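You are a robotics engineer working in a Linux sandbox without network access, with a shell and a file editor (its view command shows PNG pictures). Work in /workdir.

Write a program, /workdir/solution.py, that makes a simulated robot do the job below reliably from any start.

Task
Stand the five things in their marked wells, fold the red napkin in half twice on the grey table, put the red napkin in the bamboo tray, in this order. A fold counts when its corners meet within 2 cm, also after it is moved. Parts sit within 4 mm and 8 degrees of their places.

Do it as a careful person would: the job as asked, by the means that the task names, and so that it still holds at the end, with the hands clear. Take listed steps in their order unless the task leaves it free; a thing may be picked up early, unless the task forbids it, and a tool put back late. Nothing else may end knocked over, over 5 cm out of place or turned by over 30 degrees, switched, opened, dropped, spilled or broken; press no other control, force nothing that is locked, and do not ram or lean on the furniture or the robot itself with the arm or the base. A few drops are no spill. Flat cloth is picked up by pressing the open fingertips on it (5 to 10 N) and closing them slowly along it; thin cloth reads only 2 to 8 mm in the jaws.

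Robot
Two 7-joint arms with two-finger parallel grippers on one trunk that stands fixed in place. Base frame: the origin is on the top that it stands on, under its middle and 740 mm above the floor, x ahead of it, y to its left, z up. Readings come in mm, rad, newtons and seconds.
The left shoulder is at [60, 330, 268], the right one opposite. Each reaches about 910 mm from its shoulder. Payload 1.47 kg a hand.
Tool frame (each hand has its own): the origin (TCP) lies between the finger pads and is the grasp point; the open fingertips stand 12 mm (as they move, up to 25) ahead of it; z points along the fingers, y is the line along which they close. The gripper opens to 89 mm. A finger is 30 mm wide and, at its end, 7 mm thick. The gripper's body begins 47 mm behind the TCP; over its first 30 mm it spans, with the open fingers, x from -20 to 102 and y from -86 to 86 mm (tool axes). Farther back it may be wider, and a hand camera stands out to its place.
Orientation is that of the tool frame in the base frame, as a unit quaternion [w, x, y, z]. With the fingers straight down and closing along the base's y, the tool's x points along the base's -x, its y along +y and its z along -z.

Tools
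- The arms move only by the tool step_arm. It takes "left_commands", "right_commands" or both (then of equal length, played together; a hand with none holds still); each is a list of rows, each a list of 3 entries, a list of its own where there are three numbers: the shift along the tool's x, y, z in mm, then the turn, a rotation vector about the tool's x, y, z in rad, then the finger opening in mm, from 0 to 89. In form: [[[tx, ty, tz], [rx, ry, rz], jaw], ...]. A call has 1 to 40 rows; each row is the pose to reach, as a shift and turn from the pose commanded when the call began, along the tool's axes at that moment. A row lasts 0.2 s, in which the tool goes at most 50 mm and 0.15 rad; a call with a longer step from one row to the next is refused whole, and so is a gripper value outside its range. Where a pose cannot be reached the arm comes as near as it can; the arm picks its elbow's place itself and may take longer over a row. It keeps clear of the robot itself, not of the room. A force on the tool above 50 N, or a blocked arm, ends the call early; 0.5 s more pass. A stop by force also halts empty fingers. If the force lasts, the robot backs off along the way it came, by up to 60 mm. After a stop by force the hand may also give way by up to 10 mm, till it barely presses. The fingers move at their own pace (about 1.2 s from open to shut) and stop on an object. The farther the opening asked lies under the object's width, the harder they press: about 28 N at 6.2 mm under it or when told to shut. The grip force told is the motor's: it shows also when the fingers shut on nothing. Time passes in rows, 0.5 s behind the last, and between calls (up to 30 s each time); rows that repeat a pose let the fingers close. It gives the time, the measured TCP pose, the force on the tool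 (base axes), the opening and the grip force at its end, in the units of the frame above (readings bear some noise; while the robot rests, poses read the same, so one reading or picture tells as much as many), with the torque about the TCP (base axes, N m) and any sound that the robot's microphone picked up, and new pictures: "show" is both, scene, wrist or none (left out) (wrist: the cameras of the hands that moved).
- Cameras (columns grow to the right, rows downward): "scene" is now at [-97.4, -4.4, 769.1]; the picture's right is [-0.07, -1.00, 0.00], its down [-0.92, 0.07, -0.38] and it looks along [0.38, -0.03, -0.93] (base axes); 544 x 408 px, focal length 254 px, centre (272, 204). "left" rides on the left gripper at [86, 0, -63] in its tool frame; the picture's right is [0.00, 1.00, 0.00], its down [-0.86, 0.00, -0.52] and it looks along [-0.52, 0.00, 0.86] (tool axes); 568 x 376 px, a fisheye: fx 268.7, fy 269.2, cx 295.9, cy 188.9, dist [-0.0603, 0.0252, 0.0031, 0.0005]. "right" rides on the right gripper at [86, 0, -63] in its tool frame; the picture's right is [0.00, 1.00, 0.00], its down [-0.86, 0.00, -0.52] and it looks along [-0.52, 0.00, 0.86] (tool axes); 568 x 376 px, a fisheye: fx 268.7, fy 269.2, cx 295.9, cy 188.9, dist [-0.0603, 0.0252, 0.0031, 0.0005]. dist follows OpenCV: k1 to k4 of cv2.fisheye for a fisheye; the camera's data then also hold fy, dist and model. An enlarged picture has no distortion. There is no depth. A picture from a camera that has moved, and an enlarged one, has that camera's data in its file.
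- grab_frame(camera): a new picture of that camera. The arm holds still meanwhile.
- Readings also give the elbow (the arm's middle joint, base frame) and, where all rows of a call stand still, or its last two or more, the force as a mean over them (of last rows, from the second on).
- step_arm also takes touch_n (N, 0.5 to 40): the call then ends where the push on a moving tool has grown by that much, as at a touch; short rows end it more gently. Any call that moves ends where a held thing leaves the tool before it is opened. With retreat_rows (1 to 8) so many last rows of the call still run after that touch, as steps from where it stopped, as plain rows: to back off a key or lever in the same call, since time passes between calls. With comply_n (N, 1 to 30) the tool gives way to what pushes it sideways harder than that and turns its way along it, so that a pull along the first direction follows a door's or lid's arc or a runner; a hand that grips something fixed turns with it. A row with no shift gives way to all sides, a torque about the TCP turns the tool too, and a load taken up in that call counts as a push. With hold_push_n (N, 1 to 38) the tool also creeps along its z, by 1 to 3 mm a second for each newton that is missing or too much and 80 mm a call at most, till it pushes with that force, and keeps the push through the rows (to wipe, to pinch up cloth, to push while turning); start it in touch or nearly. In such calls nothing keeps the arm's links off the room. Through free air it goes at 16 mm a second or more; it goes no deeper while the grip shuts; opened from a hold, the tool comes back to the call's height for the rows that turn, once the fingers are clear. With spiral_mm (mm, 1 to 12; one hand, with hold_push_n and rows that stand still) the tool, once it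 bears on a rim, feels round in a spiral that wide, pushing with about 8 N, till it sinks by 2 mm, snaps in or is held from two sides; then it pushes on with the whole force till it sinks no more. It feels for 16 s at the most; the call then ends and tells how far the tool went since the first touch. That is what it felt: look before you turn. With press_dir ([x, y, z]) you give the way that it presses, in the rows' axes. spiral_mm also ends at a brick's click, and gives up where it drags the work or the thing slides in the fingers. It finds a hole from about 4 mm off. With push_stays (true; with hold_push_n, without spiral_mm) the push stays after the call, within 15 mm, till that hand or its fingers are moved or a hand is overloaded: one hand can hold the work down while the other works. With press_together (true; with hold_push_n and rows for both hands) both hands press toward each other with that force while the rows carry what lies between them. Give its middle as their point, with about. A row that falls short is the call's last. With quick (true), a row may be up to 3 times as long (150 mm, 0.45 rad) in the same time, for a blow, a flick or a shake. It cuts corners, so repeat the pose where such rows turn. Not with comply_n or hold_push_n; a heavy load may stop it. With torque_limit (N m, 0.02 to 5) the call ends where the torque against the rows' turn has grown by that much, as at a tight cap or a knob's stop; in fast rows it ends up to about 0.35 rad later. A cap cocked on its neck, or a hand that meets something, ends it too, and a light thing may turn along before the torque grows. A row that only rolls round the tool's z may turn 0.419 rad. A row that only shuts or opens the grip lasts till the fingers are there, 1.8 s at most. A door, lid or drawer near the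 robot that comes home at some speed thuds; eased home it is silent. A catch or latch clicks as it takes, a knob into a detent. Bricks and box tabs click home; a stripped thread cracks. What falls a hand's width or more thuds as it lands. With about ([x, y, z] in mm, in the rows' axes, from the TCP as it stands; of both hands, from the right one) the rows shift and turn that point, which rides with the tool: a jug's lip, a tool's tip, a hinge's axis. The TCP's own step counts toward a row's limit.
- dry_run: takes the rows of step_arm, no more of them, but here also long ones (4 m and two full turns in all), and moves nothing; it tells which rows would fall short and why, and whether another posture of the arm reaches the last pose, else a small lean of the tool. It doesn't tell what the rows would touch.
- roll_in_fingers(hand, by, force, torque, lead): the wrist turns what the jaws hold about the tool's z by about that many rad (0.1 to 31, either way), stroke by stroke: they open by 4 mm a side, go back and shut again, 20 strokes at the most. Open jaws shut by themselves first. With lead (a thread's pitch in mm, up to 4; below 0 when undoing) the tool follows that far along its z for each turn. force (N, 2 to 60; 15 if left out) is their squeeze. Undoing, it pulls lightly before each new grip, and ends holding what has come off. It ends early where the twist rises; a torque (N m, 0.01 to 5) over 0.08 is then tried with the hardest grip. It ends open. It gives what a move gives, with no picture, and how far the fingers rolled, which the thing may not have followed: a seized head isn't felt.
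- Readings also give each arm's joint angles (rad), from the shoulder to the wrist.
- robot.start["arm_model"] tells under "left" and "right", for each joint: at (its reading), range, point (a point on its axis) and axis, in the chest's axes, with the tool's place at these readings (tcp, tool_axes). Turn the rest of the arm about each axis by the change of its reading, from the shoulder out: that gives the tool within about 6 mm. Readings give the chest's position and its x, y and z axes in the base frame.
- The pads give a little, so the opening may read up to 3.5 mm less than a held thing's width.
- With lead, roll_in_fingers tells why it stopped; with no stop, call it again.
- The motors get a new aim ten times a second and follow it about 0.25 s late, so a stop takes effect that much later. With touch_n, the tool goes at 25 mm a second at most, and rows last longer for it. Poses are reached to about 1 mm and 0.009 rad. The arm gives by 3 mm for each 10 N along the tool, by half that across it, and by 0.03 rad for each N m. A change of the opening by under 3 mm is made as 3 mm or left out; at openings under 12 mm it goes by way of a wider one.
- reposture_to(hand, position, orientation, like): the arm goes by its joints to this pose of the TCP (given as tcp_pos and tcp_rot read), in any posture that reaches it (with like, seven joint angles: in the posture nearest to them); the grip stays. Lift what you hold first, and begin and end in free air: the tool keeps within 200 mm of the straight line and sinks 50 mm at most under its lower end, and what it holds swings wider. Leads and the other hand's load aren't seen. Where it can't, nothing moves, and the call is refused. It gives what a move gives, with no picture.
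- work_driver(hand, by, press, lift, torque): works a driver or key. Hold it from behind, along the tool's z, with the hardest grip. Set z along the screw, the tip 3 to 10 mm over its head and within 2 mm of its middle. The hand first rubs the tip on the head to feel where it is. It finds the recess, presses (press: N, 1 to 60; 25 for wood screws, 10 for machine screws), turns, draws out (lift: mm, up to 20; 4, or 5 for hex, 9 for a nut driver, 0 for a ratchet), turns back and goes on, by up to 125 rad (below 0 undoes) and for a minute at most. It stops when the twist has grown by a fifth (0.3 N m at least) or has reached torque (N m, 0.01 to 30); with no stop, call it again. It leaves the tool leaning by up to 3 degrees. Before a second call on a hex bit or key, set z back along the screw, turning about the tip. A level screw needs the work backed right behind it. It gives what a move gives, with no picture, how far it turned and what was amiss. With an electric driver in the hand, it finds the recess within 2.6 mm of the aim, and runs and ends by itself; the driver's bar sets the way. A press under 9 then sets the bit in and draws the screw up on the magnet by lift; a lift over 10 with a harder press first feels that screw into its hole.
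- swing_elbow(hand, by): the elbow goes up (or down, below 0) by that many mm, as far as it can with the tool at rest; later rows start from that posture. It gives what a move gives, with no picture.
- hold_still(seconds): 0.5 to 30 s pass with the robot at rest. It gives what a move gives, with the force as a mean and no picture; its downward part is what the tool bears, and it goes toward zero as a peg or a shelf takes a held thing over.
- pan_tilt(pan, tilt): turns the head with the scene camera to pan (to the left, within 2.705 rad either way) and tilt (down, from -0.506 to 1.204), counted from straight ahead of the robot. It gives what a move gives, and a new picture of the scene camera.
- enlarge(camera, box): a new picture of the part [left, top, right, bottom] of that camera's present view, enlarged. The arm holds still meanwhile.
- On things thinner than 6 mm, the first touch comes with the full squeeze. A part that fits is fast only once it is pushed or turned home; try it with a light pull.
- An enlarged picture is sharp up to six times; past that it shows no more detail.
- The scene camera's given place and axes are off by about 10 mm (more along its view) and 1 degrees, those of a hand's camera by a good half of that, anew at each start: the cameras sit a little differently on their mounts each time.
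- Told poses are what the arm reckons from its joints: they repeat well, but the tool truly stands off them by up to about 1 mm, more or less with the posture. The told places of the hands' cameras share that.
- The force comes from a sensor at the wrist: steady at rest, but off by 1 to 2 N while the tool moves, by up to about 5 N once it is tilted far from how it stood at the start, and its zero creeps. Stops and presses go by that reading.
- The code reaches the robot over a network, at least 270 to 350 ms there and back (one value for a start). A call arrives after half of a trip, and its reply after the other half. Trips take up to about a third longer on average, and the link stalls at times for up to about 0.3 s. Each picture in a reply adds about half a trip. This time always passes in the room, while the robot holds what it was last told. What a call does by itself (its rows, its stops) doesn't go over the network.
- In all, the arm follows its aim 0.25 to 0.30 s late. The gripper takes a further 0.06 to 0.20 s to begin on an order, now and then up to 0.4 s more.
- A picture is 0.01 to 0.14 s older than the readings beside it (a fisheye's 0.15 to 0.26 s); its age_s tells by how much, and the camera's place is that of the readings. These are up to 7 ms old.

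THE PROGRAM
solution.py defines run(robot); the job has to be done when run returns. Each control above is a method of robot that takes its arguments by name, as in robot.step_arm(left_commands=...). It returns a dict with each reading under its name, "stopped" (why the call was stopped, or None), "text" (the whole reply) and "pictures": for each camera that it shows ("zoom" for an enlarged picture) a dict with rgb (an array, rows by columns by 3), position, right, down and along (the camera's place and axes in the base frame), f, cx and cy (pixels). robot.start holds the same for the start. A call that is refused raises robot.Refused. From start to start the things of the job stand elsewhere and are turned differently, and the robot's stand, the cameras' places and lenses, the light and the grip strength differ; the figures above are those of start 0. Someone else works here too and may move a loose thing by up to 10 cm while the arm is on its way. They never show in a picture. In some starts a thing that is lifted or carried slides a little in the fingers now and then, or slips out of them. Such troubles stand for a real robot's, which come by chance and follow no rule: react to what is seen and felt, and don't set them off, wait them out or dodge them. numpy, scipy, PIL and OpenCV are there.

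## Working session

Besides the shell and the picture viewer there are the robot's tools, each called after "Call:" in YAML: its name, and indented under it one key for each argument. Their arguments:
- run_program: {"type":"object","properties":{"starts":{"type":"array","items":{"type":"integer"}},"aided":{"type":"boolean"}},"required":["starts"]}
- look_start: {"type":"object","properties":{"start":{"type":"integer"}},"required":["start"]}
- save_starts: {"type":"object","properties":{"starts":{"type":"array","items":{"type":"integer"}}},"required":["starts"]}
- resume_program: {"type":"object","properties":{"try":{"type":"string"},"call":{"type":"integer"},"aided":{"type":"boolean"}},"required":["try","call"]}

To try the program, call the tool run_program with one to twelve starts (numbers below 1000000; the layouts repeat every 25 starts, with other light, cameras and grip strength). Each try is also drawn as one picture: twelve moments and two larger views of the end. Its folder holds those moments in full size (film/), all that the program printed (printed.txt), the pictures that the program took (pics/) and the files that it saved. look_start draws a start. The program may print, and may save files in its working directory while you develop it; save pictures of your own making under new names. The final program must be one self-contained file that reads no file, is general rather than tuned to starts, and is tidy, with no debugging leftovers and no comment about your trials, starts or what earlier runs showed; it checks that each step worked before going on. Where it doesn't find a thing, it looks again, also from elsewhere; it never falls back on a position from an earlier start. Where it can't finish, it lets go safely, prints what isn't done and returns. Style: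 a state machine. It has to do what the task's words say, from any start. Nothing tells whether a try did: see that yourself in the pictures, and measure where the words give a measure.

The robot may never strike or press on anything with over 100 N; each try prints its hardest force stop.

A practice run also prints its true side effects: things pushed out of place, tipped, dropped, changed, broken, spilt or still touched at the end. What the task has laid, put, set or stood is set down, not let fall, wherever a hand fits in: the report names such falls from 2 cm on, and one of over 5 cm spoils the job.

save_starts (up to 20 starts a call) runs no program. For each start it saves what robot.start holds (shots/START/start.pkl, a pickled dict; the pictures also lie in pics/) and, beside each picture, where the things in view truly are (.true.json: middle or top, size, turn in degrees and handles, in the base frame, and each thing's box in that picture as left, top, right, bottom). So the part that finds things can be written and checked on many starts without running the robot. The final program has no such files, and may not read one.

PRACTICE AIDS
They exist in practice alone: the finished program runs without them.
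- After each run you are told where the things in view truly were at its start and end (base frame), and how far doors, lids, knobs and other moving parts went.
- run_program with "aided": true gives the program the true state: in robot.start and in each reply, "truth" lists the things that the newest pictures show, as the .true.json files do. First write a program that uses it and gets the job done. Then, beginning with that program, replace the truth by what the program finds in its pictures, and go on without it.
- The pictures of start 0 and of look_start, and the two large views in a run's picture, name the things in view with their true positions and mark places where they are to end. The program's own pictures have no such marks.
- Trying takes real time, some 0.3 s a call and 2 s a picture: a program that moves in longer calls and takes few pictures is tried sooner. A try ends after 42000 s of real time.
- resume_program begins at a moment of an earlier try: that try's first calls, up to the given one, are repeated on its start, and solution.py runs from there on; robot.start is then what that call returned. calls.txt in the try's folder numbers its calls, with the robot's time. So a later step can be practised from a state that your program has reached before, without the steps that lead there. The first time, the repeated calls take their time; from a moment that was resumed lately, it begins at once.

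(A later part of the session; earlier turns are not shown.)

```bash
cd /workdir; ls; wc -l src/*; python3 dev/sum.py 058 | cut -c1-260 | head -150
```

```text
build.py
dev
pics
runs
shots
solution.py
src
src_v1
src_v2
start0
tab.py
  418 src/a_motion.py
  227 src/b_vision.py
  213 src/c_things.py
  191 src/d_cloth.py
  368 src/e_hands.py
  525 src/f_job.py
 1942 total
058_start0: +++++ 0.32 SPREAD@163 y:r2 [stopped in row 19 (right hand): the held thing left@163] LAY_DOWN@195 0.26 SPREAD@213 y:r3 0.31 SPREAD@250 y:l3r0 0.76 SPREAD@285 e:l2r1 0.99 FOLD_ONCE@313 h:lxrx 0.49 SLIDE_OUT@331 0.5 FOLD_AGAIN@345 0.27/6 SLIDE_OUT@36
058_start9: +++++ 0.36 SPREAD@163 y:r2 0.37 SPREAD@197 y:lxrx 0.48 SPREAD@226 y:l2r1 0.84 SPREAD@259 y:l0r1 0.92 SPREAD@284 e:l1r0 0.98 FOLD_ONCE@312 h:lxrx 0.51 SLIDE_OUT@331 0.52 FOLD_AGAIN@345 0.26/7 SLIDE_OUT@364 0.25/7 STOW@378 0.26/23 The job is done.
058_start10: +++++ 0.31 SPREAD@163 y:r2 0.31 SPREAD@211 y:l1rx 0.33 SPREAD@236 y:r1 0.33 SPREAD@259 y:r1 0.32 SPREAD@281 y:rx 0.34 SPREAD@325 Not done: the napkin is not folded twice; the napkin is not in the tra
058_start12: ++ [stopped in row 6 (right hand): the held thing left @83] STAND_UP@116 [the fallen oil cruet is not where it was seen@116] STAND_UP@153 [the fallen oil cruet is not where it was seen@153] STAND_UP@190 [the fallen oil cruet is not where it was se
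058_start13: +++++ 0.31 SPREAD@178 y:r2 0.38 SPREAD@214 y:lxr3 0.72 SPREAD@248 e:l2r1 0.86 SPREAD@276 e:l1r0 0.98 SPREAD@304 e:l1r0 0.97 FOLD_ONCE@331 h:lxrx 0.5 SLIDE_OUT@349 0.5 FOLD_AGAIN@363 0.26/8 SLIDE_OUT@382 0.26/9 STOW@397 0.26 0.26 0.26 SPREAD@428 No
058_start14: +++++ 0.32 SPREAD@164 y:r3 0.49 SPREAD@208 y:l3rx 0.49 SPREAD@237 y:l0r2 0.49 SPREAD@279 y:rx 0.36 SPREAD@302 y:lxr3 0.64 SPREAD@340 Not done: the napkin is not folded twice; the napkin is not in the tra
058_start15: +++++ 0.31 SPREAD@181 y:r2 0.44 SPREAD@241 y:lxrx 0.5 SPREAD@266 y:l2rx [stopped in row 1 (left hand): the arm was blocked (@266] LAY_DOWN@277 0.23 SPREAD@297 y:rx 0.26 SPREAD@320 y:lxr3 0.32 SPREAD@344 Not done: the napkin is not folded twice; th
058_start16: +++++ 0.3 SPREAD@166 y:r3 0.54 SPREAD@197 y:lxrx 0.51 SPREAD@222 y:l0r3 0.85 SPREAD@248 y:l1rx 0.84 SPREAD@274 e:l2r1 0.98 FOLD_ONCE@302 h:lxrx 0.5 SLIDE_OUT@320 0.5 SLIDE_OUT@334 0.5 SLIDE_OUT@348 0.47 0.47 SPREAD@371 Not done: the napkin is not 
058_start17: +++++ 0.32 SPREAD@163 y:r2 0.51 SPREAD@204 y:l3r0 0.81 SPREAD@233 y:l0r1 0.94 SPREAD@258 e:l3r2 0.96 SPREAD@286 e:l0r3 0.98 SPREAD@314 Not done: the napkin is not folded twice; the napkin is not in the tra
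058_start19: +++++ 0.31 SPREAD@166 y:lxr3 0.74 SPREAD@196 y:lxr1 0.7 SPREAD@222 y:l0r1 0.91 SPREAD@247 e:l1r0 0.9 SPREAD@275 e:l0r3 0.98 FOLD_ONCE@303 h:lxrx 0.5 SLIDE_OUT@321 0.5 FOLD_AGAIN@335 0.26/24 0.26/24 SPREAD@363 Not done: the napkin is not folded twi
058_start20: +++++ 0.3 SPREAD@165 y:r3 0.46 SPREAD@205 y:l2r1 0.45 SPREAD@235 y:r2 0.38 SPREAD@272 y:r0 0.38 SPREAD@296 y:r3 0.4 SPREAD@327 Not done: the napkin is not folded twice; the napkin is not in the tra
058_start23: +++++ 0.38 SPREAD@166 y:l2rx 0.85 SPREAD@199 e:l2r1 0.91 SPREAD@228 e:l1r0 0.98 SPREAD@256 e:l0r3 0.98 SPREAD@288 e:l3r2 0.97 SPREAD@316 Not done: the napkin is not folded twice; the napkin is not in the tra
```

```bash
cd /workdir; cat src/a_motion.py
```

```text
from collections import Counter
from dataclasses import dataclass, replace
from functools import lru_cache
from itertools import combinations, islice, permutations, product

import cv2
import numpy as np
from scipy.optimize import least_squares
from scipy.spatial.transform import Rotation

PI = np.pi
HANDS = ("left", "right")
UP = np.array([0.0, 0.0, 1.0])

# Lengths are in mm and angles in rad, in the base frame. A hand's pose is the array
# [x, y, z, heading, pitch, roll]: heading is the way its camera side faces. A positive pitch
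# swings the fingers from straight down toward that way, a positive roll to the left of it.

WALL_X = -115.0         # no part of an arm's axis goes farther back than this
FOOT_ROOM = 74.0        # the hand stays this far from the axis of an arm's foot
FINGERTIP = 23.5        # nearly shut fingertips stand this far ahead of the TCP
GIVE = 0.3              # of an arm along its tool, for each newton
HOVER = 170.0           # at this height a hand is clear of all that stands on the table
LEFT_PARK = np.array([0, -0.1, -0.8, 2.0, 0, 1.3, -2.0])    # joint angles, clear of the tray


class Trouble(Exception):
    """A step did not work out."""


# ---------------------------------------------------------------- geometry

def unit(angle):
    return np.array([np.cos(angle), np.sin(angle)])


def angle_of(vector):
    return float(np.arctan2(vector[1], vector[0]))


def wrap(angle):
    return (angle + PI) % (2 * PI) - PI


def length(vector):
    return np.linalg.norm(vector, axis=-1)


def turned(points, angle):
    """Plane points turned about the origin."""
    c, s = np.cos(angle), np.sin(angle)
    return np.asarray(points) @ np.array([[c, s], [-s, c]])


def at_height(points, z):
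    points = np.asarray(points, float)
    return np.concatenate([points, np.zeros(points.shape[:-1] + (1,)) + z], axis=-1)


def ring(count):
    return unit(np.arange(count) * 2 * PI / count).T


def matrix_of(rotvec):
    return cv2.Rodrigues(np.asarray(rotvec, float))[0]


def rotvec_of(matrix):
    return Rotation.from_matrix(matrix).as_rotvec()


def pose_of(xy, z, heading, pitch=0.0, roll=0.0):
    return np.array([xy[0], xy[1], z, heading, pitch, roll], float)


def axes_of(pose):
    """The tool's axes as the columns of a matrix."""
    (c, s), (cp, sp), (cr, sr) = unit(pose[3:]).T
    pitched = np.array([[cp * c, s, sp * c], [cp * s, -c, sp * s], [sp, 0.0, -cp]])
    return pitched @ [[1, 0, 0], [0, cr, -sr], [0, sr, cr]]


def raised(pose, by):
    return pose + [0, 0, by, 0, 0, 0]


def hovering(pose):
    return raised(pose, max(0.0, HOVER - pose[2]))


def shifted(pose, by):
    return pose + [by[0], by[1], 0, 0, 0, 0]


def steps_between(start, goal, stride, turn=0.14):
    """Poses from after start up to goal, at most stride and turn apart."""
    change = goal - start
    count = int(np.ceil(max(length(change[:3]) / stride, length(change[3:]) / turn, 1)))
    return [start + change * (i + 1) / count for i in range(count)]


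def finger_length(opening):
    """How far the fingertips stand ahead of the TCP."""
    return FINGERTIP - 11.5 * (opening / 89) ** 2.6


@lru_cache
def hand_points(opening):
    """Points all over the fingers, knuckles, camera and the body's near end, in the tool frame."""
    half = opening / 2
    parts = [((-15, 15), (half, half + 8), (6, FINGERTIP)),
             ((-15, 15), (half, half + 13), (-20, 5)),
             ((-15, 15), (half, half + 20), (-33, -20)),
             ((-15, 15), (half, half + 32), (-47, -34)),
             ((-20, 20), (0, max(half + 42, 60)), (-77, -47)),
             ((30, 102), (0, 22), (-85, -45)),
             ((-42, 42), (0, 55), (-140, -80))]
    points = []
    for part in parts:
        lines = [np.linspace(a, b, int(np.ceil((b - a) / 11)) + 1) for a, b in part]
        points.append(np.stack(np.meshgrid(*lines), -1).reshape(-1, 3))
    points = np.vstack(points)
    return np.vstack([points, points * [1, -1, 1]])


def paced(starts, goals, stride):
    """Straight tracks of equal length that bring each hand through its goals, all in step."""
    tracks = {hand: [starts[hand]] for hand in goals}
    for stage in zip(*goals.values()):
        count = max(len(steps_between(track[-1], goal, stride)) for track, goal in zip(tracks.values(), stage))
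        for track, goal in zip(tracks.values(), stage):
            track += list(np.linspace(track[-1], goal, count + 1)[1:])
    return {hand: track[1:] for hand, track in tracks.items()}


# ---------------------------------------------------------------- arms

HAND_BALLS = np.array([[0, 0, 0, 25], [0, 28, -55, 32], [0, -28, -55, 32], [70, 0, -65, 36],
                       [0, 0, -110, 48], [0, 0, -180, 48]])     # middle and radius, in the tool frame


def room_between(one, other):
    """The least room between two sets of balls."""
    return (length(one[:, None, :3] - other[:, :3]) - one[:, 3:] - other[:, 3]).min()


class Arm:
    """Kinematics of one arm, to foresee where its joints and its elbow will go."""

    def __init__(self, model, chest):
        self.zero = np.array(model["at"])
        self.low, self.high = np.array(model["range"]).T
        self.points = np.array(model["point"]) + chest
        self.axes = np.array(model["axis"]) / length(model["axis"])[:, None]
        self.tcp = np.array(model["tcp"]) + chest
        self.tool = np.array(model["tool_axes"]).T
        self.foot = self.points[0, :2]

    def forward(self, joints):
        """The TCP, the tool's axes, and a point and the direction of each joint's axis."""
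        turn, shift = np.eye(3), np.zeros(3)
        points, axes = np.empty((7, 3)), np.empty((7, 3))
        for i in range(7):
            points[i], axes[i] = turn @ self.points[i] + shift, turn @ self.axes[i]
            step = matrix_of(axes[i] * (joints[i] - self.zero[i]))
            turn, shift = step @ turn, step @ (shift - points[i]) + points[i]
        return turn @ self.tcp + shift, turn @ self.tool, points, axes

    def solve(self, pose, joints, free=np.ones(7), rounds=10):
        """Joint angles for the pose by least change of the free joints, or None."""
        want, usable = axes_of(pose), free
        for _ in range(rounds):
            tcp, tool, points, axes = self.forward(joints)
            error = np.r_[(pose[:3] - tcp) / 300, cv2.Rodrigues(want @ tool.T)[0].ravel()]
            if np.abs(error).max() < 2e-3:
                return joints
            jacobian = np.vstack([np.cross(axes, tcp - points).T / 300, axes.T]) * usable
            change = jacobian.T @ np.linalg.solve(jacobian @ jacobian.T + 1e-4 * np.eye(6), error)
            wanted = joints + change / max(1.0, 2 * np.abs(change).max())
            joints = np.clip(wanted, self.low + 0.05, self.high - 0.05)
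            usable = usable * (joints == wanted)
        return None

    def is_sound(self, joints):
        """Whether there is such a posture and its elbow is off the wall."""
        return joints is not None and self.forward(joints)[2][2:5, 0].min() > WALL_X

    def posture(self, pose):
        """Joint angles for the pose with the elbow as straight up as it can be, or None."""
        wrist = pose[:3] - 247 * axes_of(pose)[:, 2]
        bearing, side = angle_of(wrist[:2] - self.foot), np.sign(self.axes[0, 2])
        seed = np.array([side * bearing, 0, 0, 2.0, 0, 1.1, side * wrap(bearing - pose[3])])
        joints = self.solve(pose, seed, np.array([1, 1, 0, 1, 1, 1, 1]), 30)
        joints = self.solve(pose, seed, rounds=30) if joints is None else joints
        return joints if self.is_sound(joints) else None

    def follow(self, joints, poses):
        """Joint angles after the poses are followed in turn; None if that is unsound."""
        for pose in poses:
            joints = self.solve(pose, joints)
            if not self.is_sound(joints):
                return None
        return joints

    def meets_wall(self, joints, poses):
        """Whether following the poses would swing the elbow back toward the wall."""
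        limit = min(WALL_X - 20, self.forward(joints)[2][2:5, 0].min() - 5)
        for pose in poses:
            joints = self.solve(pose, joints)
            if joints is None or self.forward(joints)[2][2:5, 0].min() < limit:
                return joints is not None
        return False

    def foot_room(self, pose, opening):
        """How near the hand comes to the axis of its own arm's foot."""
        return length((hand_points(opening) @ axes_of(pose).T + pose[:3])[:, :2] - self.foot).min()

    def balls(self, joints):
        """Balls that fill the arm and its hand, as rows of middle and radius."""
        tcp, tool, points, _ = self.forward(joints)
        links = [np.linspace(points[a], points[b], 6) for a, b in ((1, 3), (3, 5))]
        column = np.linspace(at_height(self.foot, 0), points[1], 5)
        return np.vstack([np.c_[np.vstack([column, *links]), np.full(17, 48)],
                          np.c_[HAND_BALLS[:, :3] @ tool.T + tcp, HAND_BALLS[:, 3]]])

    def elbow_lean(self, joints):
        """How far the elbow stands beside the upright plane through shoulder and wrist."""
        points = self.forward(joints)[2][:, :2] - self.foot
        return abs(turned(points[3], -angle_of(points[4]))[1])


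class Rig:
    """The robot's controls in terms of poses in the base frame."""

    def __init__(self, robot):
        self.robot = robot
        self.reading = robot.start
        chest = np.array(robot.start["chest position"])
        self.arms = {hand: Arm(robot.start["arm_model"][hand], chest) for hand in HANDS}
        self.jaw = {hand: min(89.0, self.gap(hand)) for hand in HANDS}
        self.aim = {hand: self.measured(hand) for hand in HANDS}
        self.fix = {camera: np.zeros(6) for camera in HANDS + ("scene",)}

    def gap(self, hand):
        return float(self.reading[hand + "_finger_gap"])

    def force(self, hand):
        return np.array(self.reading[hand + "_force"], float)

    def joints(self, hand):
        return np.array(self.reading[hand + "_joint angles"], float)

    def measured(self, hand):
        w, x, y, z = self.reading[hand + "_tcp_rot"]
        return (np.array(self.reading[hand + "_tcp_pos"], float),
                Rotation.from_quat([x, y, z, w]).as_matrix())

    def pose(self, hand):
        """The pose last commanded."""
        place, axes = self.aim[hand]
        return np.r_[place, angle_of(axes[:, 0]), np.arcsin(axes[2, 0]), np.arctan2(-axes[2, 1], -axes[2, 2])]

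    def rows(self, hand, poses, jaws):
        place, axes = self.aim[hand]
        return [[(axes.T @ (pose[:3] - place)).tolist(),
                 rotvec_of(axes.T @ axes_of(pose)).tolist(), float(jaw)]
                for pose, jaw in zip(poses, jaws)]

    def play(self, tracks, jaws=None, **options):
        """Plays a list of poses for each hand, together. Returns why it stopped, or None.

        jaws gives a hand one opening, or one for each pose.
        """
        if any(self.arms[hand].meets_wall(self.joints(hand), poses) for hand, poses in tracks.items()):
            return "an elbow would meet the wall"
        count = max(len(poses) for poses in tracks.values())
        jaws = {hand: np.zeros(count) + (jaws or {}).get(hand, self.jaw[hand]) for hand in tracks}
        first = 0
        while first < count:
            last = min(count, first + 40)
            while max(abs(poses[last - 1][3] - poses[first][3]) for poses in tracks.values()) > 2.7:
                last -= 1
            commands = {hand + "_commands": self.rows(hand, poses[first:last], jaws[hand][first:last])
                        for hand, poses in tracks.items()}
            self.reading = self.robot.step_arm(**commands, **options)
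            stopped = self.reading["stopped"]
            for hand, poses in tracks.items():
                self.jaw[hand] = float(jaws[hand][last - 1])
                self.aim[hand] = poses[last - 1][:3].copy(), axes_of(poses[last - 1])
                if "hold_push_n" in options and not stopped:
                    self.aim[hand][0][2] = self.measured(hand)[0][2] - GIVE * self.force(hand)[2]
                elif stopped or self.lag(hand) > 6:
                    self.aim[hand] = self.measured(hand)
            if stopped:
                return stopped
            first = last
        return None

    def lag(self, hand):
        return float(length(self.measured(hand)[0] - self.aim[hand][0]))

    def lines(self, goals, stride=45.0):
        """Tracks in straight lines through each hand's goals, turning the short way to the first."""
        starts = {hand: self.pose(hand) for hand in goals}
        for hand, start in starts.items():
            start[3] = goals[hand][0][3] + wrap(start[3] - goals[hand][0][3])
        return paced(starts, goals, stride)

    def move(self, goals, stride=45.0, jaw=None):
        """Moves the hands in straight lines through their goals, and checks that they arrive."""
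        stopped = self.play(self.lines(goals, stride), None if jaw is None else dict.fromkeys(goals, jaw))
        if stopped or any(length(self.measured(hand)[0] - poses[-1][:3]) > 6 for hand, poses in goals.items()):
            raise Trouble(stopped or "a hand fell short of its goal")

    def feel(self, goals, stride, force):
        """Moves the hands slowly toward their goals. Returns whether they met something."""
        return bool(self.play(self.lines(goals, stride), touch_n=force))

    def set_jaws(self, hands, opening):
        self.play({hand: [self.pose(hand)] for hand in hands}, dict.fromkeys(hands, opening))

    def reaches(self, goals):
        """Whether the robot itself finds each hand's goals in reach, taken in turn."""
        commands = {hand + "_commands": self.rows(hand, poses, [self.jaw[hand]] * len(poses))
                    for hand, poses in goals.items()}
        return "short" not in self.robot.dry_run(**commands)["text"]

    def can_follow(self, hand, goals):
        """Whether an arm can take its hand through the goals from its present posture, and stay sound."""
        poses = self.lines({hand: goals})[hand]
        return self.arms[hand].follow(self.joints(hand), poses) is not None and self.reaches({hand: goals})

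    def room_along(self, goals, obstacles):
        """The least room between the arms while the hands go through their goals.

        It is below zero where an arm cannot follow, or meets one of the balls given as obstacles.
        """
        tracks = paced({hand: poses[0] for hand, poses in goals.items()}, goals, 70)
        joints = {hand: self.arms[hand].posture(poses[0]) for hand, poses in goals.items()}
        room = np.inf
        for stage in zip(*tracks.values()):
            for hand, pose in zip(tracks, stage):
                if joints[hand] is not None:
                    joints[hand] = self.arms[hand].follow(joints[hand], [pose])
                if joints[hand] is None:
                    return -np.inf
            arms = [self.arms[hand].balls(joints[hand]) for hand in joints]
            room = min([room] + [room_between(*pair) for pair in combinations(arms, 2)])
            if room < 0 or room_between(np.vstack(arms), obstacles) < 0:
                return -np.inf
        return room

    def repose(self, hand, joints):
        """Brings an arm into a posture by its joints, through free air."""
        place, axes = self.arms[hand].forward(joints)[:2]
        x, y, z, w = Rotation.from_matrix(axes).as_quat()
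        try:
            self.reading = self.robot.reposture_to(hand=hand, position=place.tolist(),
                                                   orientation=[w, x, y, z], like=joints.tolist())
        except self.robot.Refused as refusal:
            raise Trouble(f"the {hand} arm cannot change its posture: {refusal}")
        self.aim[hand] = place, axes
        if self.reading["stopped"] or self.lag(hand) > 6:
            self.aim[hand] = self.measured(hand)
            raise Trouble(f"the {hand} arm did not arrive")

    def park_left(self):
        """Takes the left arm out of the way; where no way is found, from a little farther to the left."""
        for attempts_left in (3, 2, 1, 0) if np.abs(self.joints("left") - LEFT_PARK).max() > 0.3 else ():
            try:
                return self.repose("left", LEFT_PARK)
            except Trouble:
                if not attempts_left:
                    raise
                self.play(self.lines({"left": [self.pose("left") + (15, 90, 40, 0, 0, 0)]}))

    def route(self, hand, goal):
        """A straight way to the goal that keeps the arm sound and its elbow up, or None."""
        arm, poses = self.arms[hand], self.lines({hand: [goal]})[hand]
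        joints = arm.follow(self.joints(hand), poses)
        return poses if joints is not None and arm.elbow_lean(joints) < 90 else None

    def travel(self, hand, goal, jaw=None):
        """Takes an empty hand to a pose in free air: straight if it can, else by its joints."""
        poses = self.route(hand, goal)
        if poses is None or self.play({hand: poses}, None if jaw is None else {hand: jaw}) \
                or length(self.measured(hand)[0] - goal[:3]) > 6:
            joints = self.arms[hand].posture(goal)
            if joints is None:
                raise Trouble(f"the {hand} hand cannot reach its goal")
            self.repose(hand, joints)
            if jaw is not None and abs(jaw - self.gap(hand)) > 2:
                self.set_jaws([hand], jaw)

    def look(self, camera, around=None):
        """A new picture at rest: the whole view, or enlarged so that it just holds the points."""
        self.reading = self.robot.hold_still(seconds=0.5)
        if around is None:
            picture = self.robot.grab_frame(camera=camera)["pictures"][camera]
        else:
            whole = self.foreseen(camera)
            pixels = whole.project(np.asarray(around, float))
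            size = np.array(whole.rgb.shape[1::-1])
            box = np.r_[np.clip(pixels.min(0), 0, size - 20), np.clip(pixels.max(0) + 1, 20, size)]
            picture = self.robot.enlarge(camera=camera, box=[int(v) for v in box])["pictures"]["zoom"]
        return View(picture, self.fix[camera], self.hand_of(camera))

    def hand_of(self, camera):
        return (*self.measured(camera), self.gap(camera)) if camera in HANDS else None

    def foreseen(self, camera):
        """The camera's view from where it is now, with the picture taken at the start."""
        picture = dict(self.robot.start["pictures"][camera])
        if camera in HANDS:
            place, axes = self.measured(camera)
            picture["position"] = place + axes @ CAMERA_PLACE
            picture["right"], picture["down"], picture["along"] = CAMERA_AXES @ axes.T
        return View(picture, self.fix[camera])
```

```bash
cd /workdir; cat src/d_cloth.py; cat src/e_hands.py
```

```text
# ---------------------------------------------------------------- the napkin

CLOTH_PLAN = Plan((20, -520), (560, 480), 1.0)
OUTLINE_STEP = 2.0
SIDE = 332.0            # of the open napkin


def redness_of(view):
    """Above zero where a pixel has the napkin's colour; yellow and brown stay below."""
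    shades = shades_of(view)
    return shades[..., 1] + np.minimum(shades[..., 2], 0.1)


def evenly(loop, step):
    """A closed line, drawn anew with points about step apart."""
    loop = np.vstack([loop, loop[:1]])
    run = np.r_[0, np.cumsum(length(np.diff(loop, axis=0)))]
    stops = np.linspace(0, run[-1], int(run[-1] / step), endpoint=False)
    return np.stack([np.interp(stops, run, loop[:, k]) for k in (0, 1)], -1)


def area_of(loop):
    """The area within a closed line; below zero if it runs clockwise."""
    return cv2.contourArea(np.asarray(loop, np.float32), True)


def red_patches(view, z):
    """1 for each cell of the plan that shows the napkin's colour at that height."""
    red = CLOTH_PLAN.draw(view, redness_of(view) * view.open_part(), z)
    level = np.clip(0.45 * cv2.dilate(red, np.ones((7, 7))), 0.17, 0.6)
    return cv2.morphologyEx((red > level).astype(np.uint8), cv2.MORPH_CLOSE, np.ones((3, 3)))


def has_moved(view, outline, height):
    """Whether the napkin, at most that high, shows well beyond the outline that it had."""
    outside = np.ones(CLOTH_PLAN.places.shape[:2], np.uint8)
    cv2.fillPoly(outside, [CLOTH_PLAN.pixel_of(outline).round().astype(np.int32)], 0)
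    distance, places = cv2.distanceTransform(outside, cv2.DIST_L2, 3), CLOTH_PLAN.places
    rays = [places + (view.place[:2] - places) * z / view.place[2] for z in np.linspace(0, height, 4)]
    beyond = np.min([cv2.remap(distance, CLOTH_PLAN.pixel_of(ray).astype(np.float32), None, 1) for ray in rays], 0)
    return np.sum(red_patches(view, 0.0) & (beyond > 8) & (beyond < 60)) > 600


def napkin_outline(view, z=1.0):
    """The outline of the largest red patch at that height, anticlockwise, or None."""
    loops = cv2.findContours(red_patches(view, z), cv2.RETR_EXTERNAL, cv2.CHAIN_APPROX_NONE)[0]
    loop = max(loops, key=cv2.contourArea, default=None)
    if loop is None or cv2.contourArea(loop) < 8000:
        return None
    loop = evenly(CLOTH_PLAN.place_of(loop[:, 0]), OUTLINE_STEP)
    return loop if area_of(loop) > 0 else loop[::-1]


def fit_line(points):
    """A point on the best line, its direction from the first point on, and the points' scatter."""
    middle = points.mean(0)
    way = np.linalg.svd(points - middle, full_matrices=False)[2][0]
    way = way * np.sign(way @ (points[-1] - points[0]))
    return middle, way, float(np.std((points - middle) @ [-way[1], way[0]]))


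def crossing(one, other):
    """Where two lines meet, each given as a point and a direction."""
    along = np.linalg.lstsq(np.array([one[1], -other[1]]).T, other[0] - one[0], rcond=None)[0]
    return one[0] + along[0] * one[1]


def distances(points, loop):
    return length(points[:, None] - loop).min(1)


@dataclass
class Tip:
    """A place where the outline juts out. trust is 1 for a flat, square corner of the cloth."""
    place: np.ndarray
    edges: dict     # the ways in which the outline runs on (1) and back (-1) from it
    trust: float
    index: int      # in the outline


def tips_of(outline, others):
    """The outline's tips. The outlines from other views part from it where the cloth is raised."""
    before, after = outline - np.roll(outline, 10, 0), np.roll(outline, -10, 0) - outline
    bend = wrap(np.arctan2(after[:, 1], after[:, 0]) - np.arctan2(before[:, 1], before[:, 0]))
    tips = []
    while len(tips) < 8 and bend.max() > 0.3:
        best = bend.argmax()
        near = np.roll(outline, 20 - best, 0)[:41]
        bend[np.arange(best - 20, best + 21) % len(bend)] = 0
        arrival, departure = fit_line(near[:17]), fit_line(near[-17:])
        skew = wrap(angle_of(departure[1]) - angle_of(arrival[1])) - PI / 2
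        bluntness = distances(crossing(arrival, departure)[None], near)[0]
        parallax = np.mean([distances(near[10:31], other).mean() for other in others])
        doubts = np.array([skew / 0.3, bluntness / 5, max(arrival[2], departure[2]) / 1.2, parallax / 2])
        place = crossing(arrival, departure) if bluntness < 6 else near[20]
        edges = {1: angle_of(departure[1]), -1: angle_of(-arrival[1])}
        tips.append(Tip(place, edges, 1 / (1 + doubts @ doubts / 2), best))
    return tips


def stretch(outline, first, second):
    """The part of the outline from one tip on to another."""
    return np.roll(outline, -first.index, 0)[:(second.index - first.index) % len(outline)]


def likely_edges(outline, tips):
    """Pairs of tips, in their order on the outline; those most like the ends of one edge come first."""
    def likeness(pair):
        run = len(stretch(outline, *pair)) * OUTLINE_STEP
        return np.sqrt(pair[0].trust * pair[1].trust) * (0.05 + 1 / (1 + ((run - SIDE) / 30) ** 2))

    pairs = [pair for pair in permutations(tips, 2) if 170 < length(pair[0].place - pair[1].place) < SIDE + 15]
    return sorted(pairs, key=likeness, reverse=True)


def smooth_sides(outline, tips):
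    """Pairs of tips between which a whole side of the napkin lies straight, with the next sides
    running off square. Each comes with how far the outline strays from that."""
    sides = []
    for first, second in permutations(tips, 2):
        run = second.place - first.place
        if abs(length(run) - SIDE) < 16 and len(stretch(outline, first, second)) * OUTLINE_STEP < 1.2 * SIDE:
            inward = turned(run, PI / 2) / 4
            bends = (first.place + inward, first.place, second.place, second.place + inward)
            stray = distances(np.vstack([np.linspace(a, b, 12) for a, b in zip(bends, bends[1:])]), outline).max()
            sides.append((stray + abs(length(run) - SIDE) / 2, first, second))
    return [side for side in sides if side[0] < 24]


def square_of(outline):
    """The four corners, anticlockwise, of the four-sided figure that best fits the outline,
    and how far the outline strays from it."""
    box = cv2.boxPoints(cv2.minAreaRect(outline.astype(np.float32))).astype(float)
    corners = box if area_of(box) > 0 else box[::-1]
    for _ in range(2):
        ends = [length(outline - corner).argmin() for corner in corners]
        sides = [np.roll(outline, -a, 0)[:(b - a) % len(outline)] for a, b in zip(ends, np.roll(ends, -1))]
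        if min(len(side) for side in sides) < 25:
            return corners, np.inf
        lines = [fit_line(side[3:-3]) for side in sides]
        corners = np.array([crossing(lines[i - 1], lines[i]) for i in range(4)])
    frame = evenly(corners, OUTLINE_STEP)
    return corners, max(distances(outline, frame).max(), distances(frame, outline).max())


def lies_open(outline):
    """Whether the outline is the whole napkin's, with no corner turned in."""
    corners, stray = square_of(outline)
    sides = length(corners - np.roll(corners, 1, 0))
    return stray < 12 and distances(corners, outline).max() < 8 and np.abs(sides - SIDE + 5).max() < 17


def middle_lines(outline, tips):
    """The ends of the lines that halve the napkin, measured off from sides that lie smooth; the surest first."""
    half, found = int(SIDE / 2 / OUTLINE_STEP), []
    for _, first, second in smooth_sides(outline, tips):
        sides = (np.roll(outline[::-1], first.index, 0)[:half + 15], np.roll(outline, -second.index, 0)[:half + 15])
        lines = [fit_line(points[3:-3]) for points in (stretch(outline, first, second), *sides)]
        flaws = np.array([(length(second.place - first.place) - SIDE) / 12,
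                          *[line[2] / 3 for line in lines], *[lines[0][1] @ line[1] / 0.12 for line in lines[1:]],
                          *[0.25 / tip.trust for tip in (first, second)]])
        ends = [side[np.abs(length(side - tip.place) - SIDE / 2).argmin()]
                for side, tip in zip(sides, (first, second))]
        if np.abs(flaws).max() < 1:
            found.append((flaws @ flaws, np.array(ends)))
    return [ends for _, ends in sorted(found, key=lambda entry: entry[0])]


def folded_corners(outline, folds):
    """The outline's corners if it has the shape that so many folds give, or None."""
    corners, stray = square_of(outline)
    sides = np.sort(length(corners - np.roll(corners, 1, 0)))
    wanted = np.array([1, 1, 3 - folds, 3 - folds]) * SIDE / 2
    return corners if stray < 12 and np.abs(sides - wanted - 2).max() < 14 else None


def edges_at(outline, corner):
    """The x and the y at which the outline's two edges run close by a corner."""
    near, far = np.abs(outline - corner).T, np.abs(outline - corner).T[::-1]
    parts = [line[mask] for line, mask in zip(outline.T, (near < 22) & (far > near + 6) & (far < 45))]
    if min(len(part) for part in parts) < 4:
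        raise Trouble("the napkin's corner is not where it was seen")
    return np.array([np.median(part) for part in parts])


def front_side(corners):
    """The two corners of the folded napkin's short side that lies farthest ahead, from right to left."""
    sides = [np.roll(corners, -i, 0)[:2] for i in range(4)]
    return max((side for side in sides if length(side[1] - side[0]) < 0.75 * SIDE), key=lambda side: side[:, 0].sum())


# ---------------------------------------------------------------- handling cloth

PINCH_OPENING = 44.0
PINCH_FORCE = 6.0
CORNER_INSET = 34.0     # of a pinch, along the edge that it closes along
NEAREST = 138.0         # that the two hands come to each other
STRIP_X = 308.0         # the middle of the strip along y on which the napkin is laid
ASIDE = pose_of((400, -480), 300, PI)  # where the right hand waits
SHOULDERS = {"left": (60, 330, 268), "right": (60, -330, 268)}

# A stage is a dict with a pose for each hand that takes part in a move.


def goals_of(*stages):
    return {hand: [stage[hand] for stage in stages] for hand in stages[0]}


def middle_of(stage):
    return np.mean([pose[:2] for pose in stage.values()], axis=0)


def span_of(stage):
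    """From the right hand to the left one; zero if only one takes part."""
    poses = list(stage.values())
    return poses[0][:2] - poses[-1][:2]


def lifted(stage, by):
    return {hand: raised(pose, by) for hand, pose in stage.items()}


def widened(stage, apart):
    """The stage with the hands that far apart."""
    middle, scale = middle_of(stage), apart / max(length(span_of(stage)), 1.0)
    return {hand: shifted(pose, (pose[:2] - middle) * (scale - 1)) for hand, pose in stage.items()}


def stage_of(rig, hands):
    return {hand: rig.pose(hand) for hand in hands}


def tip_pose(xy, z, heading, swing=(0.0, 0.0), opening=0.0):
    """The pose that has the fingertips' middle at a place. swing is the way they lean, and how far."""
    pose = pose_of(xy, z, heading, *turned(swing, -heading))
    pose[:3] -= finger_length(opening) * axes_of(pose)[:, 2]
    return pose


def eased_pose(hand, xy, z, heading, swing=(0.0, 0.0)):
    """The same for shut fingers; near to or far from its shoulder the hand leans to ease the reach."""
    wrist = np.r_[xy - 270 * np.sin(swing), z + 270 * np.cos(length(swing))] - SHOULDERS[hand]
    excess = max(0.0, length(wrist) - 615) + min(0.0, length(wrist[:2]) - min(222 + z / 2, 310))
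    return tip_pose(xy, z, heading, swing + excess / 250 * unit(angle_of(wrist)))


def level_pose(hand, xy, z, heading):
    """The same, but the hand only pitches, so that both fingertips can bear on the table."""
    swings = np.outer(sorted(np.linspace(-0.4, 0.4, 41), key=abs), unit(heading))
    swing = swings[np.argmax(length(xy - 270 * np.sin(swings) - SHOULDERS[hand][:2]) > 220)]
    return tip_pose(xy, z + 15 * length(swing), heading, swing)


def over_cloth(xy, heading):
    return tip_pose(xy, 10.0, heading)


def below(stage):
    """The hands upright over the cloth, with their fingertips where the stage has them."""
    return {hand: over_cloth((pose[:3] + FINGERTIP * axes_of(pose)[:, 2])[:2], pose[3])
            for hand, pose in stage.items()}


def aloft(stage, z, swing=(0.0, 0.0)):
    return {hand: eased_pose(hand, pose[:2], z, pose[3], swing) for hand, pose in stage.items()}


def bearing(stage, z=10.0):
    return {hand: level_pose(hand, pose[:2], z, pose[3]) for hand, pose in stage.items()}


def holds_cloth(rig, hand):
    return rig.jaw[hand] == 0 and 0.5 < rig.gap(hand) < 16


def carry_cloth(rig, stages, stride):
    """Takes held cloth through the stages; one on the way that an arm cannot quite reach is passed by."""
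    while stages:
        stopped = rig.play(rig.lines(goals_of(*stages), stride))
        misses = [max(length(rig.measured(hand)[0] - pose[:3]) for hand, pose in stage.items()) for stage in stages]
        if stopped or not all(holds_cloth(rig, hand) for hand in stages[0]):
            raise Trouble(stopped or "a hand does not hold the napkin")
        if np.argmin(misses) == len(stages) - 1 and misses[-1] > 20:
            raise Trouble("a hand fell short with the napkin")
        stages = stages[np.argmin(misses) + 1:]


def lift_off(rig, hands, aside=(0, 0)):
    poses = {hand: shifted(rig.pose(hand), aside) for hand in hands}
    stages = [lifted(poses, 12), aloft(below(poses), 75), aloft(below(poses), 150)]
    if rig.play(rig.lines(goals_of(*stages), 35)):
        rig.move(goals_of(*stages[1:]), 35)


def take_up_position(rig, stages, opening):
    """Brings the hands to the first stage. Returns whether the robot can go on through the others."""
    try:
        rig.park_left()
        rig.travel("right", stages[0].get("right", ASIDE), opening)
        if "left" in stages[0]:
            rig.travel("left", stages[0]["left"], opening)
    except Trouble:
        return False
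    return rig.reaches(goals_of(*stages))


# ---- pinching it up from the table

@dataclass
class Course:
    """How hanging cloth is laid out: the hands go from start along way, sinking, and it trails them."""
    start: np.ndarray
    way: float
    profile: tuple      # how far along, and how high, the fingertips are at each stage
    heading: float      # of the hands, or the opposite of it
    lean: float = 0.0   # of the fingers toward the trailing cloth, at the end
    drift: float = 0.0  # of the start along x, for each mm that the hands are apart


def along_the_table(end, way, drop, heading, **others):
    """For cloth that hangs drop below the fingertips. Its lower edge is dragged, so as not to curl under."""
    profile = ((0, drop + 25), (20, drop), (70, drop - 28), (drop + 25, 34), (drop + 45, 15))
    return Course(end - (drop + 45) * unit(way), way, profile, heading, **others)


def over_the_edge(front, y):
    """Toward the robot from beyond the table, whose edge strokes out what is turned under."""
    profile = ((0, SIDE), (0, 140), (55, 125), (150, 60), (SIDE + 12, 28), (SIDE + 37, 15))
    return Course(np.array([front + 45, y]), PI, profile, 0.0)


@dataclass
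class Handling:
    """A plan for pinching the cloth, lifting it and laying it out anew."""
    pinches: dict
    course: Course
    apart: float = 0.0  # the hands, when they have pinched
    widest: float = 0.0  # and at the most, when they have pulled the cloth taut

    def swung(self, share, apart):
        """The hands on their way from the pinches (share 0) round to the course's start (share 1)."""
        course, stage, turn = self.course, widened(self.pinches, apart), 0.0
        middle, start = middle_of(stage), course.start + (course.drift * apart, 0)
        if len(stage) == 2:
            turn = (course.way + PI / 4) % PI - PI / 4 - wrap(angle_of(span_of(stage)) - PI / 2)
        return {hand: over_cloth(middle + share * (start - middle) + turned(pose[:2] - middle, share * turn),
                                 pose[3] + share * (turn + wrap(2 * (course.heading - pose[3] - turn)) / 2))
                for hand, pose in stage.items()}

    def lifting(self):
        return [aloft(self.swung(share, self.apart - 4), 20 + rise * (self.course.profile[0][1] - 20))
                for share, rise in ((0, 0.2), (0, 0.5), (0.08, 0.8), (0.3, 1), (0.65, 1), (1, 1))]

    def laying(self, apart):
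        course, hanging = self.course, self.swung(1, apart)
        way, run = unit(course.way), course.profile[-1][0]
        return [aloft({hand: shifted(pose, ahead * way) for hand, pose in hanging.items()},
                      z, -course.lean * ahead / run * way) for ahead, z in course.profile]

    def stages(self):
        """All that the hands may have to go through, with the cloth at its widest and its narrowest."""
        narrow = self.laying(self.apart)[::-1] if self.widest > self.apart + 50 else []
        return [aloft(self.pinches, 150), bearing(self.pinches), *self.lifting(), *self.laying(self.widest), *narrow]

    def turned_hands(self):
        """The same plan for each way round that the hands can be."""
        for turns in product((0, PI), repeat=len(self.pinches)):
            yield replace(self, pinches={hand: pose + [0, 0, 0, turn, 0, 0]
                                         for (hand, pose), turn in zip(self.pinches.items(), turns)})


def roomiest(rig, plans, obstacles):
    """Those ways to carry out the plans that the arms can follow, the roomiest first."""
    plans = [way for plan in plans for way in plan.turned_hands()]
    rooms = [rig.room_along(goals_of(*plan.stages()), obstacles) for plan in plans]
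    return [plans[i] for i in np.argsort(rooms)[::-1] if rooms[i] > 5]


def edge_pinch(place, along, side):
    """A pinch that closes along an edge, which has the cloth to its left (side 1) or right (-1)."""
    inward = along + side * PI / 2
    return over_cloth(place + 14 * unit(inward), inward)


def corner_pinch(tip, side):
    """A pinch at a tip, on the edge that leaves it (side 1) or comes to it (-1)."""
    return edge_pinch(tip.place + CORNER_INSET * unit(tip.edges[side]), tip.edges[side], side)


def spreadings(one, other, widest, front, limit):
    """Plans for laying the cloth out, same face up and short of y = limit, by two pinches in their
    order on the outline: over the table's edge, and either way along the table."""
    drop, apart = SIDE - 30, max(length(one[:2] - other[:2]) - PINCH_OPENING, NEAREST)
    courses = [over_the_edge(front, limit - SIDE / 2),
               *[along_the_table(np.array([front - 74, y]), way, drop, PI / 2, drift=-0.5)
                 for y, way in ((limit - drop - 43, -PI / 2), (limit - 25, PI / 2))]]
    return [Handling(dict(zip(HANDS, order)), course, apart, max(widest, apart))
            for order, course in zip(((one, other), (one, other), (other, one)), courses)]


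def side_spreadings(first, second, front, limit):
    """By the two corners of a side that lies smooth."""
    one, other = corner_pinch(first, 1), corner_pinch(second, -1)
    return spreadings(one, other, length(one[:2] - other[:2]) - PINCH_OPENING + 25, front, limit)


def rough_spreadings(outline, first, second, inset, front, limit):
    """By the edge between two tips. Only the surer corner is pinched itself, for a tip that is a fold
    would keep its crease; the other hand stays inset from its tip."""
    edge, steps = stretch(outline, first, second), int(inset / OUTLINE_STEP)
    pinches, run = [], len(edge) * OUTLINE_STEP - PINCH_OPENING
    for tip, other, side in ((first, second, 1), (second, first, -1)):
        if tip.trust > other.trust:
            pinches.append(corner_pinch(tip, side))
            run -= CORNER_INSET
        else:
            place, way, _ = fit_line(edge[::side][steps - 10:steps + 11])
            pinches.append(edge_pinch(place, angle_of(way), side))
            run -= inset
    roomy = length(pinches[0][:2] - pinches[1][:2]) > NEAREST and run > NEAREST
    return spreadings(*pinches, min(run + 50, SIDE - 80), front, limit)[1:] if roomy else []


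def draggings(pinch, limit):
    """By one hand; a corner comes to lie at the trailing end."""
    course = along_the_table(np.array([STRIP_X, limit - 25]), PI / 2, SIDE + 40, PI / 2)
    return [Handling({hand: pinch}, course) for hand in HANDS]


def halvings(ends, y):
    """Plans for lifting the cloth by the line between two places on its edges, so that it hangs
    doubled, and for laying it down with the fold at y."""
    along = angle_of(ends[1] - ends[0])
    poses = [over_cloth(end + side * 16 * unit(along), along) for end, side in zip(ends, (1, -1))]
    apart = length(poses[0][:2] - poses[1][:2])
    course = along_the_table(np.array([STRIP_X, y + PINCH_OPENING / 2]), -PI / 2, (SIDE - PINCH_OPENING) / 2,
                             0.0, lean=0.5)
    return [Handling(dict(zip(HANDS, order)), course, apart, apart - 4) for order in (poses, poses[::-1])]


def work_on_cloth(rig, start, end, openings, force):
    """Goes from one stage to the other, and from one opening to the other, with the fingertips pressed down."""
    farthest = max(length(end[hand][:2] - start[hand][:2]) for hand in start)
    shares = np.r_[np.zeros(8), np.linspace(0, 1, int(max(np.ptp(openings) / 4, farthest / 6)) + 2)[1:], 1]
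    jaws = openings[0] + shares * (openings[1] - openings[0])
    stages = [{hand: raised(pose + share * (end[hand] - pose), finger_length(jaw) - finger_length(jaws[0]))
               for hand, pose in start.items()} for share, jaw in zip(shares, jaws)]
    stopped = rig.play(goals_of(*stages), dict.fromkeys(start, jaws), hold_push_n=force)
    if stopped:
        raise Trouble(stopped)


def take_hold(rig, plan):
    """Shuts the fingertips along the cloth, which raises a ridge; a hand that gets none tries again."""
    pinches, drawn = bearing(plan.pinches), bearing(widened(plan.pinches, plan.apart))
    for opening in PINCH_OPENING + np.array([0, 6, 14]):
        rig.move(goals_of(lifted(pinches, 25), pinches), 35, opening)
        work_on_cloth(rig, pinches, drawn, (opening, 0), PINCH_FORCE)
        rig.play(goals_of(lifted(stage_of(rig, pinches), 14)))
        pinches = {hand: pose for hand, pose in pinches.items() if not 1.35 < rig.gap(hand) < 16}
        if not pinches:
            return
        rig.set_jaws(pinches, opening)
    raise Trouble("the napkin does not come up in the fingers")


def smooth_out(rig, hands):
    """Undoes the pinches. The hands come down inward, so that the loose ends trail outward; then the
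    fingers open pressed on the cloth, and the outer ones draw the ridges out."""
    stage, opening = below(stage_of(rig, hands)), PINCH_OPENING + 12
    apart = length(span_of(stage))
    start = bearing(widened(stage, apart - 14), 4)
    rig.play(rig.lines(goals_of(bearing(stage, 14), start), 6))
    work_on_cloth(rig, start, bearing(widened(stage, apart + opening + 3), 4), (0, opening), 4)


# ---- taking it by its faces where it juts over the table's front edge

OVERHANG = 23.0
EDGE_LEAN = 0.5
EDGE_OPENING = 72.0
OUTWARD = {"left": PI / 2, "right": -PI / 2}    # headings that keep the cameras apart


def side_places(side, inward=0.0):
    """For each hand, a place by one end of a side of the folded cloth, which runs from right to left."""
    along = angle_of(side[1] - side[0])
    return {hand: side.mean(0) + out * unit(along) + inward * unit(along + PI / 2)
            for hand, out in zip(HANDS, (66.5, -66.5))}


def leaning_stage(places, z, lean, opening=0.0):
    """The hands side by side, leaning toward -x, each with its lower fingertip at its place."""
    stage = {}
    for hand, place in places.items():
        inward = np.array([-np.sign(lean), 0.0, 0.0]) * opening / 2
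        pose = eased_pose(hand, place + inward[:2], z, OUTWARD[hand], np.array([-lean, 0.0]))
        _, across, ahead = axes_of(pose).T
        pose[:3] += (FINGERTIP - finger_length(opening)) * ahead + across * (across @ inward) - inward
        stage[hand] = pose
    return stage


def moved(places, x, y=0.0):
    return {hand: place + (x, y) for hand, place in places.items()}


def between(places, others, share):
    return {hand: place + share * (others[hand] - place) for hand, place in places.items()}


def pressing_stage(side):
    """The hands over the cloth by the two ends of a side, where they can slide it."""
    turn = angle_of(side[1] - side[0]) - PI / 2
    return {hand: raised(over_cloth(place, OUTWARD[hand] + turn), 6) for hand, place in side_places(side, 50).items()}


def scoop_up(rig, ends, front):
    """Brings a finger up under the jutting cloth and the other down on it. Returns how deep they bite."""
    bite = min(end[0] for end in ends.values()) - front - 2
    under, shut = moved(ends, -10), moved(ends, -bite)
    rig.move(goals_of(leaning_stage(moved(ends, 16), 40, EDGE_LEAN, EDGE_OPENING),
                      leaning_stage(moved(ends, 16), -25, EDGE_LEAN, EDGE_OPENING),
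                      leaning_stage(under, -25, EDGE_LEAN, EDGE_OPENING)), 20, EDGE_OPENING)
    shares = np.linspace(0, 1, 15)[1:]
    rises, jaws = np.minimum(shares / 0.6, 1), EDGE_OPENING * np.minimum(1.2 * (1 - shares), 1)
    stages = [leaning_stage(between(under, shut, rise ** 2), -25 + 32 * rise, EDGE_LEAN, jaw)
              for rise, jaw in zip(rises, jaws)]
    rig.play(goals_of(*stages, stages[-1], stages[-1]), dict.fromkeys(ends, np.r_[jaws, 0, 0]))
    if not all(holds_cloth(rig, hand) and rig.gap(hand) > 1.35 for hand in ends):
        raise Trouble("the napkin's layers are not in the fingers")
    return shut, bite


def turning_over(start, end):
    """Stages that carry the held end in an arc over the rest of the cloth; the third is the highest."""
    return [leaning_stage(between(start, end, share), z, lean) for share, z, lean in (
        (0.07, 48, 0.4), (0.22, 95, 0.3), (0.45, 120, 0.15), (0.7, 104, 0), (0.9, 58, -0.15), (1, 16, -0.2))]


def stowing(start, end):
    """Stages that lift the folded cloth clear, take it over the tray and draw it out on its floor."""
    hang, over = SIDE / 2 - OVERHANG, moved(end, -(SIDE / 2 - OVERHANG) - 20)
    return [leaning_stage(places, z, 0.4) for places, z in (
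        (moved(start, -12), 50), (moved(start, -45), 125), (moved(start, -85), hang + 50),
        (between(moved(start, -85), over, 0.5), hang + 55), (over, hang + 45), (moved(over, 3), hang + 12),
        (moved(over, 50), hang - 22), (moved(end, -30), 50), (end, TRAY_FLOOR + 15))]


def let_go(rig, places, z, lean):
    """Draws the lower finger out from under the cloth's end, which settles, and lifts the hands."""
    shares, back = np.linspace(0, 1, 7)[1:], 30 * np.sign(lean)
    stages = [leaning_stage(moved(places, share * back), z, lean, 28 * share) for share in shares]
    rig.play(goals_of(*stages), dict.fromkeys(places, 28 * shares))
    rig.move(goals_of(leaning_stage(moved(places, 1.15 * back), z + 20, lean, 28),
                      leaning_stage(moved(places, back), 75, lean, 28),
                      leaning_stage(moved(places, 40 if lean < 0 else 0), HOVER, 0.2, 28)), 25)
```

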